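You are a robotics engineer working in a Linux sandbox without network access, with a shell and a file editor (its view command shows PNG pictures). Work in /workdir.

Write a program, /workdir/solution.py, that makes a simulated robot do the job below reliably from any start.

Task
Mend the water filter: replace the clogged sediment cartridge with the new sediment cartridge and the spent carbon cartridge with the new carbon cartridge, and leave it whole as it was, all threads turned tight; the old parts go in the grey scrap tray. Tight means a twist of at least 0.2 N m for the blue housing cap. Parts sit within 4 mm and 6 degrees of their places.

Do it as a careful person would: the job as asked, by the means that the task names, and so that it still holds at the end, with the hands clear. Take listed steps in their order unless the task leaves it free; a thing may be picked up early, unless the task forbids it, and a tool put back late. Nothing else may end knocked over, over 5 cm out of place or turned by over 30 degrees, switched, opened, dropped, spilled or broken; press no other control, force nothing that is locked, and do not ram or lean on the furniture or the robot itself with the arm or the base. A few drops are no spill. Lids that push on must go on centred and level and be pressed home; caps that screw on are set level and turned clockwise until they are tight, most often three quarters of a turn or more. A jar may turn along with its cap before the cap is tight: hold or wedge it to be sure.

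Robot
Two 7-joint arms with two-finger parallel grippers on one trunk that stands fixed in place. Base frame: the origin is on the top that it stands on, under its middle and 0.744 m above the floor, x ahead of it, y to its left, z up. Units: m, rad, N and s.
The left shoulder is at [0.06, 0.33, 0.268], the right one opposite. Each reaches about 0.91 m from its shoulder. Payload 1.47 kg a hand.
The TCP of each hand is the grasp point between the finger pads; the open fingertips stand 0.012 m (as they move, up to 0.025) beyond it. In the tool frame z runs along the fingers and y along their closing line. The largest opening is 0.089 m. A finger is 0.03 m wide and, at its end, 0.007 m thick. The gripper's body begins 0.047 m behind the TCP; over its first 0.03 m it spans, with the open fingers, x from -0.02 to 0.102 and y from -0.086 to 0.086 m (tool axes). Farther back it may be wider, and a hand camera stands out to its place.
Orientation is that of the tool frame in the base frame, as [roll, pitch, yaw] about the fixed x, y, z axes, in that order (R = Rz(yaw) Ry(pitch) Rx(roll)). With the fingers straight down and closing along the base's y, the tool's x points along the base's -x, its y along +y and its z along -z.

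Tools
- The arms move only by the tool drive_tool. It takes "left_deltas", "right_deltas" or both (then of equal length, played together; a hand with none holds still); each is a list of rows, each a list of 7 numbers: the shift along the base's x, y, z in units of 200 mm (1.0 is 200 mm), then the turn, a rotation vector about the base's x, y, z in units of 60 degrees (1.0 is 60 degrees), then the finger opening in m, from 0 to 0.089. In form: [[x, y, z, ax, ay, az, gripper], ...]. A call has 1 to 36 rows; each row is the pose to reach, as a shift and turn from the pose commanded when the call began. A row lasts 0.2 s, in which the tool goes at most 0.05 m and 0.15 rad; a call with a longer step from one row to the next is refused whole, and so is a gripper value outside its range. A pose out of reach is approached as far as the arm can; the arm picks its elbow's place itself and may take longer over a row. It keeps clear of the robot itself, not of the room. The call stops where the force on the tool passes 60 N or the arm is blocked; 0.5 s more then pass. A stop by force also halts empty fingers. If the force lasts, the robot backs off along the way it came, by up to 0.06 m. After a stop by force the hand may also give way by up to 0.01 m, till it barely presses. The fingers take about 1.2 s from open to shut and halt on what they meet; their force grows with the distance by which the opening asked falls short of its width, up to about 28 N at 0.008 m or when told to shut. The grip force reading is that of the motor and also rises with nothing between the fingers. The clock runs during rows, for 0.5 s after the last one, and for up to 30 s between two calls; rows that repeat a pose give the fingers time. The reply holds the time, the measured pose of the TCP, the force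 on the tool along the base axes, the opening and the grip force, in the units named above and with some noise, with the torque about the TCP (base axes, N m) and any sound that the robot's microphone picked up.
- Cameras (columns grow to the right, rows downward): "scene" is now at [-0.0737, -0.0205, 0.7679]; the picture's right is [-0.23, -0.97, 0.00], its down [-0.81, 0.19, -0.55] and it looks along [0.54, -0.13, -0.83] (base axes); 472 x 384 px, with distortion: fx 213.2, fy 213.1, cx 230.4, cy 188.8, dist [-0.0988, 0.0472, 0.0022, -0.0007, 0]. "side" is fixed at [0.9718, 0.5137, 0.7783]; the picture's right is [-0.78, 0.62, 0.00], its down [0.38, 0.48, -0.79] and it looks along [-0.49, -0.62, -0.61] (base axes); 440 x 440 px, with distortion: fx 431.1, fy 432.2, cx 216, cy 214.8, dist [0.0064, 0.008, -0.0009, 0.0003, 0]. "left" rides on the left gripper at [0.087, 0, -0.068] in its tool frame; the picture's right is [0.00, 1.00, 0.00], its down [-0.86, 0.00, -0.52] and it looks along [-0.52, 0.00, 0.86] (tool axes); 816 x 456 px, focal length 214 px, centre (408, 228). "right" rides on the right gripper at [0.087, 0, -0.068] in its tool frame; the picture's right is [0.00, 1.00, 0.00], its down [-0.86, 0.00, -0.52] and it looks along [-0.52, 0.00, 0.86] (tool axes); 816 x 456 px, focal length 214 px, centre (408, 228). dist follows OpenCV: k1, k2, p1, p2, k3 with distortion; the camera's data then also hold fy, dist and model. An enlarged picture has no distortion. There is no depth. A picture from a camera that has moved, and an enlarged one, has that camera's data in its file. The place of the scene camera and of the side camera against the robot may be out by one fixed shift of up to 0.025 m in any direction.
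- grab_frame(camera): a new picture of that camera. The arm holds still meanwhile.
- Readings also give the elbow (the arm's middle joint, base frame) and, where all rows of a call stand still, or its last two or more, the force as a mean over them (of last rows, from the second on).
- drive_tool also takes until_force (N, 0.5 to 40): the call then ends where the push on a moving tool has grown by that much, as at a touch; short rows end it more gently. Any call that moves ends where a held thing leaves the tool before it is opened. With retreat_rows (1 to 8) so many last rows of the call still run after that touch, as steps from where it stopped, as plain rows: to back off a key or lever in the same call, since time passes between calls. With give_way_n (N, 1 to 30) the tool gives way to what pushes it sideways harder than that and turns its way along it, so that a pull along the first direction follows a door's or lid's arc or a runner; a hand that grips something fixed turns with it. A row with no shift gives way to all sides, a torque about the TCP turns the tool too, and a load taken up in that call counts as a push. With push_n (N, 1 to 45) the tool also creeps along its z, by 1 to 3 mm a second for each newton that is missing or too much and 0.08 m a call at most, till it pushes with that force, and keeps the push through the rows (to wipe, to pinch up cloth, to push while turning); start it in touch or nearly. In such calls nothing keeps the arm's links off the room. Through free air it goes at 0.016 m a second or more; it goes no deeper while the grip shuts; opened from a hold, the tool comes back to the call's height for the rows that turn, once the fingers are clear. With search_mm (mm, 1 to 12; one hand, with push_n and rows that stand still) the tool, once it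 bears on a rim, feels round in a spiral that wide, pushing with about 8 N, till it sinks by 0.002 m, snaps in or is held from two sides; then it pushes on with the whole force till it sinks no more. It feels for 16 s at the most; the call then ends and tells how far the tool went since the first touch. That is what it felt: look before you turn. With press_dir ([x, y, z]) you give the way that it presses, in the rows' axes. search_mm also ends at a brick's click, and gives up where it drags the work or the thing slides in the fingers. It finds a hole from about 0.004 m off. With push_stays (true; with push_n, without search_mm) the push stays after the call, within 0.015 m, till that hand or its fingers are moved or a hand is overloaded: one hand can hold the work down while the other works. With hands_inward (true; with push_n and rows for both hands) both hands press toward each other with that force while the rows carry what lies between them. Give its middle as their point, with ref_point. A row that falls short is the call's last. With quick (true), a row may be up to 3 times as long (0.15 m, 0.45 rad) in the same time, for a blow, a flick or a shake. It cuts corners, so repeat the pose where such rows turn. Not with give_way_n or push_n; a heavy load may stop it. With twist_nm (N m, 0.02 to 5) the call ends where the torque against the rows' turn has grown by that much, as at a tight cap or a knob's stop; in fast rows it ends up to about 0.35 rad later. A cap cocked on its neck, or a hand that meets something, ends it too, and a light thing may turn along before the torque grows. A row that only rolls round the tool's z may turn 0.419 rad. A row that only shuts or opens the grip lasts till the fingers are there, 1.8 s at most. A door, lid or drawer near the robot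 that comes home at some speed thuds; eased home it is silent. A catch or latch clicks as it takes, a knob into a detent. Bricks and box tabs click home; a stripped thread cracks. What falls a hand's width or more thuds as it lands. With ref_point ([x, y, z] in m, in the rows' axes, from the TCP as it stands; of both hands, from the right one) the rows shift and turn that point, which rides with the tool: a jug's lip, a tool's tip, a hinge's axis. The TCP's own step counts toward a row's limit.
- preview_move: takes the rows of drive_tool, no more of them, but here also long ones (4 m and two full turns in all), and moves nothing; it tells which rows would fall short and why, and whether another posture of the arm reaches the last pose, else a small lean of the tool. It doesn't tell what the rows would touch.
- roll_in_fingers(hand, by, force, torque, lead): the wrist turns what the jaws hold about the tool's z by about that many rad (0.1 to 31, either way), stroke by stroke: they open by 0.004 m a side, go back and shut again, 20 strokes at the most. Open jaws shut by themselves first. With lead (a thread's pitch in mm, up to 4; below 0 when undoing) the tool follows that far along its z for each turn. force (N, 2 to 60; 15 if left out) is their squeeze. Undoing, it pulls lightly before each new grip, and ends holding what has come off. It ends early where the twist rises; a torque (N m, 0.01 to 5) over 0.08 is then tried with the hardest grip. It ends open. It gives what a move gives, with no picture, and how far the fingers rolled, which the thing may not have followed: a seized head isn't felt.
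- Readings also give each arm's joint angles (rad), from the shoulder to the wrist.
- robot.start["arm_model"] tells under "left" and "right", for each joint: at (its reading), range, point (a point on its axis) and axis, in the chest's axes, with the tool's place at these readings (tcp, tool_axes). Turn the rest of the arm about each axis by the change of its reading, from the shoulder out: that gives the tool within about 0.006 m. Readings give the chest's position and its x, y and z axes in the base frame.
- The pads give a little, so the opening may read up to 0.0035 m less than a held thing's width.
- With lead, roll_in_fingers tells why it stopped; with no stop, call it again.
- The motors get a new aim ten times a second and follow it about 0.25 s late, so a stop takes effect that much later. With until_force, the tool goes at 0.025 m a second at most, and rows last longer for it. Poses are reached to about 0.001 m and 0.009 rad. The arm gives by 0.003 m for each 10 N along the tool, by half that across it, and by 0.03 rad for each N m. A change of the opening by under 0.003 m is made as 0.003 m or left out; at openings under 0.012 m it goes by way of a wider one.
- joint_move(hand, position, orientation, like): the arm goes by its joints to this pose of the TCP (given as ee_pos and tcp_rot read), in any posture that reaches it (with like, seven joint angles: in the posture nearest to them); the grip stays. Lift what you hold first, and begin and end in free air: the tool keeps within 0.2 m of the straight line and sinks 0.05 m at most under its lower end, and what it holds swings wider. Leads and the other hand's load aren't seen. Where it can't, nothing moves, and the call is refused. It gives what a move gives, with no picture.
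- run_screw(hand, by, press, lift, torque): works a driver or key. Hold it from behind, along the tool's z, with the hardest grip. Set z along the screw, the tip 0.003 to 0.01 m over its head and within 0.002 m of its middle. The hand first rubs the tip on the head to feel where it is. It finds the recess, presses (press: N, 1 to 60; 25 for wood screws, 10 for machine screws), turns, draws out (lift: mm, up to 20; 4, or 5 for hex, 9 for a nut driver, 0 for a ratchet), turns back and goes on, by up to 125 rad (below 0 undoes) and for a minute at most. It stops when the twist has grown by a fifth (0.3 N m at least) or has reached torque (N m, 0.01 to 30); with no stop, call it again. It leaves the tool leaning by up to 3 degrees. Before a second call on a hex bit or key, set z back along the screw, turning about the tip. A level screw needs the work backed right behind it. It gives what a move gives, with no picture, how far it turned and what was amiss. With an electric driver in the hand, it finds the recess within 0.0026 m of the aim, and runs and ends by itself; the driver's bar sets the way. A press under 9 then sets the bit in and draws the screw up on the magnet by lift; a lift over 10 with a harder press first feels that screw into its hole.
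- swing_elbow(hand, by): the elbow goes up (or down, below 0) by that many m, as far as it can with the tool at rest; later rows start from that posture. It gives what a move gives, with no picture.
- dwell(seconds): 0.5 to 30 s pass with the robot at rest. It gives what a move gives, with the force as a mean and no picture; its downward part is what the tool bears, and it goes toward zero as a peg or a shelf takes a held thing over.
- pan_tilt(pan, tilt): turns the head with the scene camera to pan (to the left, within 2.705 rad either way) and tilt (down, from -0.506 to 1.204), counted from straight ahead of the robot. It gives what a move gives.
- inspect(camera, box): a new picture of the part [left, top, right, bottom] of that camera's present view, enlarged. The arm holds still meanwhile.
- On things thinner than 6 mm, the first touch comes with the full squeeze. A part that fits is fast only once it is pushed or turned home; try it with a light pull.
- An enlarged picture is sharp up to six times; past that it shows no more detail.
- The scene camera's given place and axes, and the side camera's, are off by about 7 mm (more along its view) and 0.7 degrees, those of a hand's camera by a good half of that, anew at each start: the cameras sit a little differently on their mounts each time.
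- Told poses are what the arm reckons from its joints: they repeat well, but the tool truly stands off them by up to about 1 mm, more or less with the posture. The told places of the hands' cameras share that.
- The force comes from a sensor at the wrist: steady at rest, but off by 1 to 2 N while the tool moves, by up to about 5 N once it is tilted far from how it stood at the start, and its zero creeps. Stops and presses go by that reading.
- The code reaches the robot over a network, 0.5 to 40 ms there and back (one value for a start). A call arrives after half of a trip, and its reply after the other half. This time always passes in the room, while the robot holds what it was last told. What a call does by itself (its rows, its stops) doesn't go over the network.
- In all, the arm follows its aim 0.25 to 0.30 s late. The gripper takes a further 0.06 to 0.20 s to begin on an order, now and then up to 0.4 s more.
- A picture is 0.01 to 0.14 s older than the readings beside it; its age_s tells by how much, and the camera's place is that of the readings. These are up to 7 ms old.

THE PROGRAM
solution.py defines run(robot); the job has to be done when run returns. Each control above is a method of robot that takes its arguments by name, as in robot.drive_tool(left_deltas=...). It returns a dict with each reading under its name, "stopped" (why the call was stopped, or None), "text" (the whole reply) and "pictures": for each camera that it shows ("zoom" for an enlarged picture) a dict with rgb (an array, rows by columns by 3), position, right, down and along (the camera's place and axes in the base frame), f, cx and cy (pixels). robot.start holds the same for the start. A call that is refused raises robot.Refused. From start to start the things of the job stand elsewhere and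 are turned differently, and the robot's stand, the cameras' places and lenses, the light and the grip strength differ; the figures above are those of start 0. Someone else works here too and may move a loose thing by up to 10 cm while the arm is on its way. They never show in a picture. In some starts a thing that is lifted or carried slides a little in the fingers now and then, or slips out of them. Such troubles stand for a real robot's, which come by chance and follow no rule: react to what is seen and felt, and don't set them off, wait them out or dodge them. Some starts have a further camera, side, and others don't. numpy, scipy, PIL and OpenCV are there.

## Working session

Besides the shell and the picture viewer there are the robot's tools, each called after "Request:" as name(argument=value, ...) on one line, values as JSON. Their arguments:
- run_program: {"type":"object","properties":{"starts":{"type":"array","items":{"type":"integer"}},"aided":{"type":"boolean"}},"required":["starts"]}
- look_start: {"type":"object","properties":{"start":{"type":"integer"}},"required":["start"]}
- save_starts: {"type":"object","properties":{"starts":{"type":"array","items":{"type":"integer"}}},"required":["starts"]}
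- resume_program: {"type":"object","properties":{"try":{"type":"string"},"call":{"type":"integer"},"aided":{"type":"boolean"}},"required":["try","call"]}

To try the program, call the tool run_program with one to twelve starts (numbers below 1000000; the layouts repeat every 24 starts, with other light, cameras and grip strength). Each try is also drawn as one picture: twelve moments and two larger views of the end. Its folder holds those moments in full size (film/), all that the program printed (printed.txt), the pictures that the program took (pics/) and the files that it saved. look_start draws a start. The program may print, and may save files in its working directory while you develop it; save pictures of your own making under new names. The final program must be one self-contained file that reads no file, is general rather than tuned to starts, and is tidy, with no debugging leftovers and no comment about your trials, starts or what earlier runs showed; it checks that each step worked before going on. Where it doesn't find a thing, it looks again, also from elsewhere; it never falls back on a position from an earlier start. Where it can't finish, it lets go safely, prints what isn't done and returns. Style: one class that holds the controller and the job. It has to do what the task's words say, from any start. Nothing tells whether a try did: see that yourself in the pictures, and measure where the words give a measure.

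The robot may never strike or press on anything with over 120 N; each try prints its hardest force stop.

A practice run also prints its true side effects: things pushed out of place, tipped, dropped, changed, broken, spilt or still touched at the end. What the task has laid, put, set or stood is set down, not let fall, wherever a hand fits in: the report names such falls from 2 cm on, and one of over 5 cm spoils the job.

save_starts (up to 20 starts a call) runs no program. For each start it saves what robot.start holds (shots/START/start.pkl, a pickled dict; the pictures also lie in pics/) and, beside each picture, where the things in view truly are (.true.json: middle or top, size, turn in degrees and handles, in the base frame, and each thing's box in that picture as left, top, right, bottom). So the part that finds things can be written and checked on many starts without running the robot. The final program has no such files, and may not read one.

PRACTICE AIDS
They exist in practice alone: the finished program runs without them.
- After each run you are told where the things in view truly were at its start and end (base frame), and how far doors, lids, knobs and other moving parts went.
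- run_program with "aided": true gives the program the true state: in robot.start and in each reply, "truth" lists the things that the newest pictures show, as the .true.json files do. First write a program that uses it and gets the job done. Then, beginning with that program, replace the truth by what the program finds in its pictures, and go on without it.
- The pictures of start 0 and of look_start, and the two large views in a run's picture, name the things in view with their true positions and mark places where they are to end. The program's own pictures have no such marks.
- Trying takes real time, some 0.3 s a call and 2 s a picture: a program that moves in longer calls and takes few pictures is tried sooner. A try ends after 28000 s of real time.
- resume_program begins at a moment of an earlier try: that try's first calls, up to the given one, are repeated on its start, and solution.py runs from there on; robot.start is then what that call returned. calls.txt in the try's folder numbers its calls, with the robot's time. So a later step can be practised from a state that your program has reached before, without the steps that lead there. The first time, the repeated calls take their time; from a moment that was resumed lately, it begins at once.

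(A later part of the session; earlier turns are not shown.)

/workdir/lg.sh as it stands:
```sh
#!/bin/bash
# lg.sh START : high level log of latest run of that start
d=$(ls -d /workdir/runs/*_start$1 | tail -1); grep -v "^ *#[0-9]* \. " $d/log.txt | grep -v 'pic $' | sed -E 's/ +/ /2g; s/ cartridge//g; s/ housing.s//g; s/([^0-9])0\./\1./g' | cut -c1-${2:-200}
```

Request:
run_program(starts=[11,18,20,21,22,23,39,63], aided=true)

```text
start 11: the program ran to its end; ended at 629 s after 381 calls; force stops 0; side effects: filter sediment old on the floor; filter sediment old was dropped, not set down; picture: runs/019_start11/film.png
truly, at the start (base frame, m): three stage water filter middle [0.6, 0.049, 0.061], turned 97.0 degrees; new sediment cartridge middle [0.552, -0.219, 0.07], turned 22.0 degrees; new carbon cartridge middle [0.501, -0.093, 0.06], turned -90.0 degrees; resin cartridge middle [0.603, 0.134, 0.093], turned 97.0 degrees; blue housing cap middle [0.623, -0.046, 0.152], turned -108.0 degrees; blue housing cap middle [0.613, 0.044, 0.151], turned 97.0 degrees; blue housing cap middle [0.603, 0.134, 0.151], turned 97.0 degrees; clogged sediment cartridge middle [0.623, -0.046, 0.093], turned 97.0 degrees; spent carbon cartridge middle [0.613, 0.044, 0.093], turned 97.0 degrees; filter scrap top [0.51, 0.321, 0.0], turned 107.0 degrees; water filter leaflet middle [0.179, -0.004, 0.129], turned 101.0 degrees; grey scrap tray middle [0.51, 0.321, 0.014], turned 107.0 degrees
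truly, at the end (base frame, m): three stage water filter middle [0.6, 0.049, 0.061], turned 97.0 degrees; new sediment cartridge middle [0.552, -0.219, 0.07], turned 22.0 degrees; new carbon cartridge middle [0.501, -0.093, 0.06], turned -90.0 degrees; resin cartridge middle [0.603, 0.134, 0.093], turned 97.0 degrees; blue housing cap middle [0.452, 0.015, 0.032], turned -10.0 degrees; blue housing cap middle [0.613, 0.044, 0.151], turned 97.0 degrees; blue housing cap middle [0.603, 0.134, 0.151], turned 97.0 degrees; clogged sediment cartridge middle [1.079, 0.177, -0.72], turned 115.0 degrees; spent carbon cartridge middle [0.613, 0.044, 0.093], turned 97.0 degrees; filter scrap top [0.51, 0.321, 0.0], turned 107.0 degrees
The forced drop clogged sedime [-0.03 -0.01  0.  ] | Trouble: the clogged sediment cartridge slipped out of the fingers. | Trouble: the clogged sediment cartridge is nowhere to be seen. | Trouble: the clogged sediment cartridge is nowhere to be seen. | Trouble: the clogged sediment cartridge is nowhere to be seen. | Trouble: the clogged sediment cartridge is nowhere to be seen. | Trouble: the clogged sediment cartridge is nowhere to be seen. | Not done: scrap the old sediment cartridge, put in the new sediment cartridge, close the sediment housing, ope |  sim 629.5 wall 757

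start 18: the program ran to its end; ended at 464 s after 242 calls; force stops 0; side effects: none; picture: runs/019_start18/film.png
truly, at the start (base frame, m): three stage water filter middle [0.591, -0.06, 0.05], turned 101.0 degrees; new sediment cartridge middle [0.428, -0.385, 0.058], turned -123.0 degrees; new carbon cartridge middle [0.638, -0.297, 0.058], turned -116.0 degrees; resin cartridge middle [0.587, 0.017, 0.079], turned 101.0 degrees; blue housing cap middle [0.62, -0.143, 0.13], turned 101.0 degrees; blue housing cap middle [0.603, -0.063, 0.132], turned -80.0 degrees; blue housing cap middle [0.587, 0.017, 0.13], turned 101.0 degrees; clogged sediment cartridge middle [0.62, -0.143, 0.079], turned 101.0 degrees; spent carbon cartridge middle [0.603, -0.063, 0.079], turned 101.0 degrees; filter scrap top [0.554, 0.23, -0.005], turned 97.0 degrees; water filter leaflet middle [0.193, -0.014, 0.124], turned 92.0 degrees; cartridge board middle [0.545, -0.353, -0.004], turned 83.0 degrees; grey scrap tray middle [0.554, 0.23, 0.01], turned 97.0 degrees
truly, at the end (base frame, m): three stage water filter middle [0.591, -0.06, 0.05], turned 101.0 degrees; new sediment cartridge middle [0.428, -0.385, 0.058], turned -123.0 degrees; new carbon cartridge middle [0.638, -0.297, 0.058], turned -116.0 degrees; resin cartridge middle [0.587, 0.017, 0.079], turned 101.0 degrees; blue housing cap middle [0.195, -0.251, 0.023], turned -95.0 degrees; blue housing cap middle [0.604, -0.063, 0.132], turned -80.0 degrees; blue housing cap middle [0.587, 0.017, 0.13], turned 101.0 degrees; clogged sediment cartridge middle [0.62, -0.143, 0.079], turned 101.0 degrees; spent carbon cartridge middle [0.604, -0.063, 0.079], turned 101.0 degrees; filter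 scrap top [0.554, 0.23, -0.005], turned 97.0 degrees
The forced drop sediment housi [-0.02 -0.05  0.  ] | Trouble: the sediment housing's cap slipped out of the fingers. | Trouble: no hand can grip the sediment housing's cap where it is. | Trouble: no hand can grip the sediment housing's cap where it is. | Trouble: no hand can grip the sediment housing's cap where it is. | Trouble: no hand can grip the sediment housing's cap where it is. | Trouble: no hand can grip the sediment housing's cap where it is. | Not done: open the sediment housing, scrap the old sediment cartridge, put in the new sediment cartridge, clos |  sim 464.1 wall 628

start 20: the program ran to its end; ended at 340 s after 214 calls; force stops 5, the hardest at 143 N; side effects: filter sediment old on the floor; filter sediment old was dropped, not set down; picture: runs/019_start20/film.png
truly, at the start (base frame, m): three stage water filter middle [0.562, -0.048, 0.056], turned 89.0 degrees; new sediment cartridge middle [0.551, -0.434, 0.066], turned -84.0 degrees; new carbon cartridge middle [0.489, -0.285, 0.066], turned 155.0 degrees; resin cartridge middle [0.574, 0.031, 0.086], turned 89.0 degrees; blue housing cap middle [0.573, -0.138, 0.142], turned -117.0 degrees; blue housing cap middle [0.573, -0.054, 0.142], turned -102.0 degrees; blue housing cap middle [0.574, 0.031, 0.14], turned 89.0 degrees; clogged sediment cartridge middle [0.573, -0.138, 0.086], turned 89.0 degrees; spent carbon cartridge middle [0.573, -0.054, 0.086], turned 89.0 degrees; filter scrap top [0.573, 0.222, -0.001], turned 92.0 degrees; cartridge board middle [0.489, -0.355, 0.0], turned 86.0 degrees; water filter leaflet middle [0.167, 0.003, 0.128], turned 87.0 degrees
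truly, at the end (base frame, m): three stage water filter middle [0.562, -0.048, 0.056], turned 89.0 degrees; new sediment cartridge middle [0.551, -0.434, 0.066], turned -84.0 degrees; new carbon cartridge middle [0.489, -0.285, 0.066], turned 155.0 degrees; resin cartridge middle [0.574, 0.031, 0.086], turned 89.0 degrees; blue housing cap middle [0.404, -0.14, 0.029], turned 177.0 degrees; blue housing cap middle [0.573, -0.054, 0.142], turned -102.0 degrees; blue housing cap middle [0.574, 0.031, 0.14], turned 89.0 degrees; clogged sediment cartridge middle [0.866, -0.262, -0.723], turned 78.0 degrees; spent carbon cartridge middle [0.573, -0.054, 0.086], turned 89.0 degrees; filter scrap top [0.573, 0.222, -0.001], turned 92.0 degrees
out of the fingers. | Trouble: the arm was stopped: stopped (left hand): the force on the tool passed its limit at 74 N (the reading | Trouble: the arm was stopped: stopped (left hand): the force on the tool passed its limit at 62 N (the reading | Trouble: the arm was stopped: stopped (left hand): the force on the tool passed its limit at 89 N (the reading | Trouble: the arm was stopped: stopped (left hand): the force on the tool passed its limit at 113 N (the readin | Trouble: the arm was stopped: stopped (left hand): the force on the tool passed its limit at 143 N (the readin | Not done: scrap the old sediment cartridge, put in the new sediment cartridge, close the sediment housing, ope |  sim 340.4 wall 444

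start 21: the program ran to its end; ended at 875 s after 508 calls; force stops 0; side effects: none; picture: runs/019_start21/film.png
truly, at the start (base frame, m): three stage water filter middle [0.583, 0.025, 0.062], turned 74.0 degrees; new sediment cartridge middle [0.563, -0.201, 0.07], turned -162.0 degrees; new carbon cartridge middle [0.519, -0.427, 0.021], turned 1.0 degrees; resin cartridge middle [0.617, 0.1, 0.093], turned 74.0 degrees; blue housing cap middle [0.569, -0.068, 0.148], turned 74.0 degrees; blue housing cap middle [0.593, 0.016, 0.149], turned 148.0 degrees; blue housing cap middle [0.617, 0.1, 0.148], turned 74.0 degrees; clogged sediment cartridge middle [0.569, -0.068, 0.093], turned 74.0 degrees; spent carbon cartridge middle [0.593, 0.016, 0.093], turned 74.0 degrees; filter scrap top [0.551, 0.31, 0.003], turned 90.0 degrees; grey scrap tray middle [0.551, 0.31, 0.017], turned 90.0 degrees; water filter leaflet middle [0.186, 0.045, 0.131], turned 82.0 degrees
truly, at the end (base frame, m): three stage water filter middle [0.583, 0.024, 0.062], turned 74.0 degrees; new sediment cartridge middle [0.57, -0.071, 0.093], turned 108.0 degrees; new carbon cartridge middle [0.592, 0.015, 0.093], turned 73.0 degrees; resin cartridge middle [0.616, 0.099, 0.093], turned 74.0 degrees; blue housing cap middle [0.569, -0.069, 0.148], turned 104.0 degrees; blue housing cap middle [0.593, 0.015, 0.148], turned 164.0 degrees; blue housing cap middle [0.616, 0.099, 0.148], turned 74.0 degrees; clogged sediment cartridge middle [0.593, 0.313, 0.065], turned 148.0 degrees; spent carbon cartridge middle [0.504, 0.318, 0.065], turned 180.0 degrees; filter scrap top [0.551, 0.31, 0.003], turned 90.0 degrees
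The forced drop new carbon car [-0.03  0.01  0.  ] | Trouble: the new carbon cartridge slipped out of the fingers. | The forced drop new carbon car [ 0.02 -0.01  0.  ] | Trouble: the new carbon cartridge slipped out of the fingers. | The filter is mended. |  sim 874.8 wall 964

start 22: the program ran to its end; ended at 1034 s after 607 calls; force stops 0; side effects: filter carbon old on the floor; filter carbon old was dropped, not set down; picture: runs/019_start22/film.png
truly, at the start (base frame, m): three stage water filter middle [0.57, -0.01, 0.058], turned 72.0 degrees; new sediment cartridge middle [0.589, -0.271, 0.067], turned -10.0 degrees; new carbon cartridge middle [0.557, -0.36, 0.067], turned -120.0 degrees; resin cartridge middle [0.606, 0.063, 0.088], turned 72.0 degrees; blue housing cap middle [0.554, -0.101, 0.143], turned 72.0 degrees; blue housing cap middle [0.58, -0.019, 0.143], turned 72.0 degrees; blue housing cap middle [0.606, 0.063, 0.143], turned 72.0 degrees; clogged sediment cartridge middle [0.554, -0.101, 0.088], turned 72.0 degrees; spent carbon cartridge middle [0.58, -0.019, 0.088], turned 72.0 degrees; filter scrap top [0.562, 0.28, 0.0], turned 92.0 degrees; water filter leaflet middle [0.212, 0.03, 0.128], turned 90.0 degrees; cartridge board middle [0.549, -0.317, 0.001], turned 82.0 degrees; grey scrap tray middle [0.562, 0.28, 0.013], turned 92.0 degrees
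truly, at the end (base frame, m): three stage water filter middle [0.57, -0.01, 0.058], turned 72.0 degrees; new sediment cartridge middle [0.554, -0.101, 0.088], turned -84.0 degrees; new carbon cartridge middle [0.557, -0.36, 0.067], turned -120.0 degrees; resin cartridge middle [0.606, 0.063, 0.088], turned 72.0 degrees; blue housing cap middle [0.554, -0.101, 0.143], turned 119.0 degrees; blue housing cap middle [0.403, -0.025, 0.031], turned 170.0 degrees; blue housing cap middle [0.606, 0.063, 0.143], turned 73.0 degrees; clogged sediment cartridge middle [0.605, 0.282, 0.061], turned 57.0 degrees; spent carbon cartridge middle [0.999, -0.133, -0.722], turned -12.0 degrees; filter scrap top [0.562, 0.28, 0.0], turned 92.0 degrees
The forced drop carbon housing [-0.01  0.06  0.  ] | Trouble: the carbon housing's cap slipped out of the fingers. | The forced drop spent carbon c [ 0.02 -0.01  0.  ] | Trouble: the spent carbon cartridge slipped out of the fingers. | Trouble: the spent carbon cartridge is nowhere to be seen. | Trouble: the spent carbon cartridge is nowhere to be seen. | Trouble: the spent carbon cartridge is nowhere to be seen. | Trouble: the spent carbon cartridge is nowhere to be seen. | Trouble: the spent carbon cartridge is nowhere to be seen. | Not done: scrap the old carbon cartridge, put in the new carbon cartridge, close the carbon housing. |  sim 1034.4 wall 1183

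start 23: the program ran to its end; ended at 1379 s after 900 calls; force stops 0; side effects: filter sediment old on the floor; filter sediment old was dropped, not set down; picture: runs/019_start23/film.png
truly, at the start (base frame, m): three stage water filter middle [0.543, -0.211, 0.058], turned -14.0 degrees; new sediment cartridge middle [0.073, -0.222, 0.018], turned 87.0 degrees; new carbon cartridge middle [0.218, -0.291, 0.067], turned -19.0 degrees; resin cartridge middle [0.62, -0.243, 0.09], turned -14.0 degrees; blue housing cap middle [0.448, -0.199, 0.149], turned -179.0 degrees; blue housing cap middle [0.534, -0.221, 0.146], turned -14.0 degrees; blue housing cap middle [0.62, -0.243, 0.146], turned -14.0 degrees; clogged sediment cartridge middle [0.448, -0.199, 0.09], turned -14.0 degrees; spent carbon cartridge middle [0.534, -0.221, 0.09], turned -14.0 degrees; filter scrap top [0.835, -0.157, -0.002], turned -5.0 degrees; water filter leaflet middle [0.472, 0.187, 0.127], turned 1.0 degrees
truly, at the end (base frame, m): 
Trouble: the new sediment cartridge slipped out of the fingers. | The forced drop clogged sedime [-0.02 -0.03  0.  ] | Trouble: the clogged sediment cartridge slipped out of the fingers. | Trouble: the clogged sediment cartridge is nowhere to be seen. | Trouble: the clogged sediment cartridge is not where it was. | Trouble: the clogged sediment cartridge is nowhere to be seen. | Trouble: the clogged sediment cartridge is nowhere to be seen. | EXC 13, in f |  sim 1378.7 wall 1486

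start 39: the program ran to its end; ended at 935 s after 510 calls; force stops 0; side effects: none; picture: runs/019_start39/film.png
truly, at the start (base frame, m): three stage water filter middle [0.51, -0.217, 0.056], turned 32.0 degrees; new sediment cartridge middle [0.066, -0.23, 0.015], turned 91.0 degrees; new carbon cartridge middle [0.257, -0.269, 0.065], turned -41.0 degrees; resin cartridge middle [0.586, -0.184, 0.087], turned 32.0 degrees; blue housing cap middle [0.437, -0.278, 0.142], turned 32.0 degrees; blue housing cap middle [0.512, -0.231, 0.142], turned 32.0 degrees; blue housing cap middle [0.586, -0.184, 0.142], turned 32.0 degrees; clogged sediment cartridge middle [0.437, -0.278, 0.087], turned 32.0 degrees; spent carbon cartridge middle [0.512, -0.231, 0.087], turned 32.0 degrees; filter scrap top [0.817, -0.143, -0.004], turned 11.0 degrees; water filter leaflet middle [0.496, 0.209, 0.125], turned 12.0 degrees; cartridge board middle [0.201, -0.215, -0.003], turned 0.0 degrees
truly, at the end (base frame, m): three stage water filter middle [0.509, -0.217, 0.056], turned 32.0 degrees; new sediment cartridge middle [0.436, -0.277, 0.087], turned -101.0 degrees; new carbon cartridge middle [0.51, -0.231, 0.087], turned 39.0 degrees; resin cartridge middle [0.585, -0.184, 0.087], turned 32.0 degrees; blue housing cap middle [0.436, -0.277, 0.142], turned -41.0 degrees; blue housing cap middle [0.511, -0.231, 0.142], turned -30.0 degrees; blue housing cap middle [0.585, -0.184, 0.142], turned 32.0 degrees; clogged sediment cartridge middle [0.818, -0.188, 0.058], turned -25.0 degrees; spent carbon cartridge middle [0.811, -0.096, 0.058], turned 15.0 degrees; filter scrap top [0.817, -0.143, -0.004], turned 11.0 degrees
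The forced drop new sediment c [ 0.   -0.01  0.  ] | Trouble: the new sediment cartridge slipped out of the fingers. | The forced drop spent carbon c [0.03 0.   0.  ] | Trouble: the spent carbon cartridge slipped out of the fingers. | The filter is mended. |  sim 935.0 wall 1029

start 63: the program ran to its end; ended at 611 s after 285 calls; force stops 0; side effects: none; picture: runs/019_start63/film.png
truly, at the start (base frame, m): three stage water filter middle [0.51, -0.217, 0.056], turned 32.0 degrees; new sediment cartridge middle [0.045, -0.231, 0.015], turned 91.0 degrees; new carbon cartridge middle [0.257, -0.269, 0.065], turned -41.0 degrees; resin cartridge middle [0.586, -0.184, 0.087], turned 32.0 degrees; blue housing cap middle [0.437, -0.278, 0.142], turned 32.0 degrees; blue housing cap middle [0.512, -0.231, 0.142], turned 32.0 degrees; blue housing cap middle [0.586, -0.184, 0.142], turned 32.0 degrees; clogged sediment cartridge middle [0.437, -0.278, 0.087], turned 32.0 degrees; spent carbon cartridge middle [0.512, -0.231, 0.087], turned 32.0 degrees; filter scrap top [0.817, -0.143, -0.004], turned 11.0 degrees; cartridge board middle [0.201, -0.215, -0.003], turned 0.0 degrees; water filter leaflet middle [0.496, 0.209, 0.125], turned 12.0 degrees
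truly, at the end (base frame, m): three stage water filter middle [0.51, -0.217, 0.056], turned 32.0 degrees; new sediment cartridge middle [0.045, -0.231, 0.015], turned 91.0 degrees; new carbon cartridge middle [0.257, -0.269, 0.065], turned -41.0 degrees; resin cartridge middle [0.586, -0.184, 0.087], turned 32.0 degrees; blue housing cap middle [0.369, -0.128, 0.028], turned -20.0 degrees; blue housing cap middle [0.512, -0.231, 0.142], turned 32.0 degrees; blue housing cap middle [0.586, -0.184, 0.142], turned 32.0 degrees; clogged sediment cartridge middle [0.819, -0.189, 0.058], turned -27.0 degrees; spent carbon cartridge middle [0.512, -0.231, 0.087], turned 32.0 degrees; filter scrap top [0.817, -0.143, -0.004], turned 11.0 degrees
Trouble: the hand cannot get to the new sediment cartridge. | Trouble: the hand cannot get to the new sediment cartridge. | Trouble: the hand cannot get to the new sediment cartridge. | Trouble: the hand cannot get to the new sediment cartridge. | Trouble: the hand cannot get to the new sediment cartridge. | Trouble: the hand cannot get to the new sediment cartridge. | Trouble: the hand cannot get to the new sediment cartridge. | Trouble: the hand cannot get to the new sediment cartridge. | Trouble: the hand cannot get to the new sediment cartridge. | Not done: put in the new sediment cartridge, close the sediment housing, open the carbon housing, scrap the ol |  sim 610.8 wall 648
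```

```bash
cd /workdir && n=$(grep -n "passed its limit" runs/019_start20/log.txt | head -1 | cut -d: -f1); sed -n "$((n-14)),$((n+40))p" runs/019_start20/log.txt | sed -E "s/ +/ /g; s/([^0-9])0\./\1./g; s/, /,/g; s/T\[[^]]*\]//" | grep -v "pic $\|Trouble\|!!" | cut -c1-200; grep -m1 "passed its limit" runs/019_start20/log.txt | tail -c 200;  grep -m1 "^Trouble: the arm" runs/019_start20/log.txt; grep -h "^undo" runs/019*/log.txt
```

```text
 #138 . lJ t234.6 p[.4866,.4269,.3973] q[.28,-.4,-.41,2.0,-.16,1.22,.15] F[.1,.6,-.2]  w.0888 g.0 ez.56 
 #139 . lJ t235.8 p[.6081,.4441,.3794] q[.29,.05,-.51,1.65,.03,1.15,-.03] F[-.4,1.0,-.5]  w.0888 g.0 ez.56 
 #141 . lJ t238.0 p[.5944,.1062,.3797] q[.56,-.0,-.17,1.77,.0,.92,.0] F[.0,.3,.3]  w.0888 g.2 ez.56 
 #143 . lJ t239.5 p[.2779,.0843,.3795] q[.81,-.5,.03,2.07,.01,1.55,-.01] F[-.1,1.0,.4]  w.0888 g.1 ez.55 
 = search <clogged sediment cartridge [ .6277 -.1725 .0343] [. . 1.]> -> [[.3102,[.7086 .5956 .0145],[.1046 .9945 . ]],[.3028,[.7056 .5955 .0165],[.0761 .9971 . ]],[.3000,[.7097 .5965 .0186],[ .1731 .
 #145 . lJ t253.6 p[.5175,.1965,.3289] q[.32,-.01,-.04,1.77,.0,1.38,-.61] F[.3,.7,.1]  w.0888 g.1 ez.56 
 #146 . lJ t255.8 p[.6409,.4966,.2098] q[-.28,.48,-.0,1.46,.0,1.21,-1.23] F[.9,.8,-.3]  w.0888 g.0 ez.51 
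 #148 . lJ t259.6 p[.606,.5453,.1854] q[-.3,.2,-.07,2.07,-.04,.47,.67] F[.4,1.0,-.2]  w.0888 g.1 ez.55 
 #150 . lJ t260.9 p[.6273,.5851,.191] q[-.36,.3,-.06,1.92,-.03,.52,.45] F[-.6,.0,-.2]  w.0888 g.1 ez.53 STOP stopped (left hand): the force on the tool passed its limit at 74 N (the readings are from 
> recover
 #151 . lJ t263.0 p[.6882,.2821,.2262] q[.11,.39,-.03,1.59,-.01,.95,.22] F[.4,.7,-.3]  w.0888 g.1 ez.52 
 #152 . lJ t264.4 p[.5712,-.0053,.2726] q[.57,.49,.01,1.25,-.01,1.4,.0] F[.3,.8,.0]  w.0888 g.0 ez.50 
 #153 pic TRUE water filter[.168,.001,.128]y87t0
 #154 . lJ t267.0 p[.5018,.0082,.2487] q[.51,-.01,.11,2.14,.06,.62,-.69] F[.2,.6,.3]  w.0888 g.1 ez.56 
 = refit_filter -> True [ .5737 -.0538 7.8463] (.4s)
> scrap_old 0
 #156 . lJ t268.9 p[.4682,.2768,.2249] q[.12,-.45,-.01,2.62,.09,.57,-.74] F[.3,.4,.0]  w.0888 g.0 ez.55 
 #158 . lJ t270.8 p[.5523,.2413,.2481] q[.16,.09,.02,1.88,-.0,1.18,.0] F[.5,.6,-.3]  w.0888 g.1 ez.56 
 = find_tray [.568 .224 .0123] -> solid[.568 .224 .012] (.4s)
 > take <clogged sediment cartridge [.7086 .5956 .0145] [.1 .99 . ]> [goal[.644 .181 .059],goal[.614 .18 .059],goal[.524 .178 .059]..12]
 > locate <clogged sediment cartridge [.7086 .5956 .0145] [.1 .99 . ]>
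 #160 . lJ t273.3 p[.6405,.4974,.2093] q[-.27,.48,-.01,1.46,.0,1.21,-1.23] F[.4,1.0,.3]  w.0888 g.1 ez.51 
 #162 . lJ t276.3 p[.6068,.5452,.1859] q[-.34,.2,-.03,2.07,-.06,.48,.68] F[.2,.6,-.4]  w.0888 g.1 ez.55 
 #164 . lJ t277.6 p[.6277,.5849,.1912] q[-.4,.3,-.02,1.92,-.05,.52,.47] F[.4,.6,-.1]  w.0888 g.0 ez.53 STOP stopped (left hand): the force on the tool passed its limit at 62 N (the readings are from a
> recover
 #165 . lJ t279.7 p[.6885,.2833,.2262] q[.09,.39,-.01,1.59,-.03,.95,.24] F[.4,.7,.0]  w.0888 g.0 ez.52 
 #166 . lJ t281.8 p[.5717,-.006,.272] q[.58,.5,.0,1.24,-.0,1.4,.0] F[.4,.8,.0]  w.0888 g.1 ez.50 
 #168 . lJ t284.4 p[.5019,.0081,.2484] q[.51,-.01,.11,2.14,.06,.62,-.68] F[.0,.7,.1]  w.0888 g.0 ez.56 
 = refit_filter -> True [ .5736 -.0538 7.8465] (.5s)
> scrap_old 0
 #170 . lJ t286.2 p[.4679,.2765,.2245] q[.13,-.45,-.02,2.63,.09,.56,-.74] F[-.2,.8,-.2]  w.0888 g.1 ez.56 
 #172 . lJ t288.0 p[.5525,.2414,.2477] q[.14,.09,.04,1.88,-.01,1.17,.01] F[.4,.7,.0]  w.0888 g.1 ez.56 
 = find_tray [.568 .224 .0123] -> solid[.568 .224 .012] (.4s)
 > take <clogged sediment cartridge [.7086 .5956 .0145] [.1 .99 . ]> [goal[.644 .181 .059],goal[.614 .18 .059],goal[.524 .178 .059]..12]
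 > locate <clogged sediment cartridge [.7086 .5956 .0145] [.1 .99 . ]>
 #174 . lJ t290.6 p[.6407,.4976,.209] q[-.25,.48,-.04,1.46,.02,1.21,-1.24] F[.5,.9,-.1]  w.0888 g.1 ez.50 
N (the readings are from after the stop); th ['stopped (left hand): the force on the tool passed its limit at 74 N (the readings are from after the stop); the commanded pose is now the measured one']
Trouble: the arm was stopped: stopped (left hand): the force on the tool passed its limit at 74 N (the readings are from after the stop); the commanded pose is now the measured one.
undo [4, 4, 4, 4, 4, 4, 4, 5, 4, 4, 4, 4, 3, 3, 4]
undo [36, 37, 36, 36, 37, 36, 35, 33, 31, 30, 27, 26, 25, 23, 22]
undo [4, 4, 5, 4, 4, 4, 3, 5, 4, 3, 4, 5, 4, 5, 4]
undo [48, 56, 56, 56, 55, 55, 53, 50, 48, 45, 43, 41, 38, 35, 32]
undo [6, 7, 6, 6, 7, 6, 6, 5, 5, 6, 5, 4, 6, 6, 7]
undo [52, 53, 54, 54, 52, 54, 52, 47, 47, 44, 41, 40, 36, 33, 32]
undo [45, 45, 44, 45, 46, 46, 44, 40, 39, 38, 36, 34, 31, 30, 27]
undo [4, 2, 4, 3, 3, 4, 3, 3, 3, 2, 3, 3, 3, 4, 3]
undo [36, 36, 37, 36, 36, 35, 32, 34, 31, 28, 27, 26, 23, 22, 20]
undo [35, 36, 33, 34, 35, 33, 33, 31, 28, 28, 26, 24, 24, 22, 19]
undo [35, 34, 36, 35, 36, 36, 32, 32, 30, 28, 27, 25, 23, 22, 19]
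```

```bash
cd /workdir && ./lg.sh 63 260 | grep "plan \|REFUSED\|preview" | head -12; ./lg.sh 18 220 | grep -A12 "forced" | tail -9;  ./lg.sh 18 220 | grep "leaflet\|polish <sed" | head -4; grep -B6 -m1 "left the tool" runs/019_start23/log.txt | cut -c1-70
```

```text
  = plan <new sediment [ .0452 -.2318 .0146] [1. .03 . ]> -> plan(left c4.57 hold([.0508 . .0311],[-.949 -. -.315]) open .070 [[ .1031 -.2268 .0278],z[-.31 -.25 -.92]]) (1.6s)
  = plan <new sediment [ .0457 -.2315 .0149] [1. .02 .01]> -> plan(left c4.80 hold([.0508 . .0311],[-.949 -. -.315]) open .070 [[ .1035 -.2267 .0285],z[-.3 -.25 -.92]]) (1.7s)
  = plan <new sediment [ .0454 -.2314 .0148] [1. .03 .01]> -> plan(left c4.61 hold([.0508 . .0311],[-.949 -. -.315]) open .070 [[ .1032 -.2265 .0283],z[-.3 -.25 -.92]]) (1.5s)
  = plan <clogged sediment [ .4375 -.2776 .0879] [. . 1.]> -> plan(right c1.18 hold([-.0196 . .0606],[ .389 -. -.921]) open .070 [[ .4361 -.2829 .1514],z[ .1 .38 -.92]]) (.5s)
   = plan <new sediment [ .0455 -.2317 .0156] [1. .02 .01]> -> plan(left c4.29 hold([.0468 . .0411],[-.867 -. -.498]) open .070 [[ .1063 -.2272 .0282],z[-.48 -.23 -.84]]) (1.7s)
    #182 preview left hand would fall short: row 1, 2 (row 1: the arm would meet the robot's body; short by .042 m and .0 rad; no clear posture reaches the last pose from here; it does with the tool turned by [-.454, .052, .244] rad about the base axes)
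    #184 preview left hand would fall short: row 1, 2 (row 1: the arm would meet the robot's body; short by .042 m and .0 rad; no clear posture reaches the last pose from here; it does with the tool turned by [-.454, .052, .244] rad about the base axes)
   = plan <new sediment [ .0457 -.2317 .0146] [1. .02 .01]> -> plan(left c4.46 hold([.0508 . .0311],[-.949 -. -.315]) open .070 [[ .1035 -.2268 .0283],z[-.3 -.25 -.92]]) (1.8s)
   = plan <new sediment [ .0456 -.2317 .0146] [1. .02 .01]> -> plan(left c5.18 hold([.0508 . .0311],[-.949 -. -.315]) open .070 [[ .1034 -.227 .0283],z[-.3 -.25 -.92]]) (1.6s)
   = plan <new sediment [ .0457 -.2314 .0149] [1. .02 .01]> -> plan(left c5.74 hold([.0508 . .0311],[-.949 -. -.315]) open .070 [[ .1035 -.2266 .0285],z[-.3 -.25 -.92]]) (1.8s)
   = plan <new sediment [ .0452 -.2316 .0149] [1. .02 . ]> -> plan(left c5.12 hold([-.0508 . .0311],[ .949 -. -.315]) open .070 [[ .1031 -.2267 .0281],z[-.31 -.25 -.92]]) (1.6s)
   = plan <new sediment [ .0457 -.2316 .0148] [1. .02 .01]> -> plan(left c5.10 hold([.0508 . .0311],[-.949 -. -.315]) open .070 [[ .1035 -.2268 .0285],z[-.3 -.25 -.92]]) (1.4s)
 #83 pic TRUE blue housing[.195, -.251, .023]y-95t90
 = refit_filter -> True [ .6029 -.0636 8.0592] (.5s)
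> open_housing 0
 > stand_up <sediment cap [ .6031 -.191 .0285] [. . 1.]>
  > locate <sediment cap [ .6031 -.191 .0285] [. . 1.]>
   = search <sediment cap [ .6031 -.191 .0285] [. . 1.]> [ .6031 -.191 .0285] -> [[.4136,[ .6509 -.0457 .0695],[-.4818 -.596 .6423]],[.4038,[ .6507 -.0435 .0696],[-.4569 -.6176 .6401]],[.4037,[ .6525 -.0368 .0694],[-.618
   = search <sediment cap [ .6509 -.0457 .0695] [-.48 -.6 .64]> [ .6509 -.0457 .0695] -> [[.2157,[ .497 -.0114 .0314],[ .3792 -.4324 .8181]],[.2111,[ .6031 -.0648 .1321],[. . 1.]],[.1969,[ .5002 -.0164 .0307],[ .2584 -.4
   > scan .0000
   = search <sediment cap [ .6509 -.0457 .0695] [-.48 -.6 .64]> -> [[.5353,[ .2281 -.0927 .0288],[.2723 .2266 .9351]],[.5347,[ .2282 -.0915 .0283],[.2437 .223 .9439]],[.4796,[ .2322 -.002 .027 ],[ .2786 -.0122 .9603]]..3
 = find_leaflet -> [solid[ .211 -.013 .115],solid[ .147 -.016 -.011]] (1.8s)
   = polish <sediment cap [ .1938 -.2509 .0215] [ 1. -.1 .02]> -> .4860 (.1s)
   = polish <sediment cap [ .1935 -.2507 .0215] [ 1. -.08 .02]> -> .5327 (.1s)
   = polish <sediment cap [ .1937 -.2507 .0215] [ .99 -.1 .01]> -> .4668 (.1s)
   #43 . l t94.1 p[0.1171, -0.22, 0.0333] q[0.89, 0.55, 0.52, 2.08, 0.
   #44 . l t95.5 p[0.1168, -0.2197, 0.0484] q[0.88, 0.51, 0.53, 2.09, 
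   #45 . l t96.6 p[0.1162, -0.2201, 0.0834] q[0.86, 0.43, 0.55, 2.08, 
  > set_down [goal[ 0.26  -0.044  0.059],goal[ 0.26  -0.044  0.019],go
    #46 . lJ t99.6 p[0.2679, -0.1753, 0.1884] q[0.47, 0.42, 0.59, 1.76
    #47 . lJ t102.2 p[0.3685, -0.0537, 0.3323] q[0.11, 0.39, 0.6, 1.44
    #48 . lJ t103.6 p[0.3607, -0.0529, 0.1699] q[0.09, 0.87, 0.63, 1.4
```

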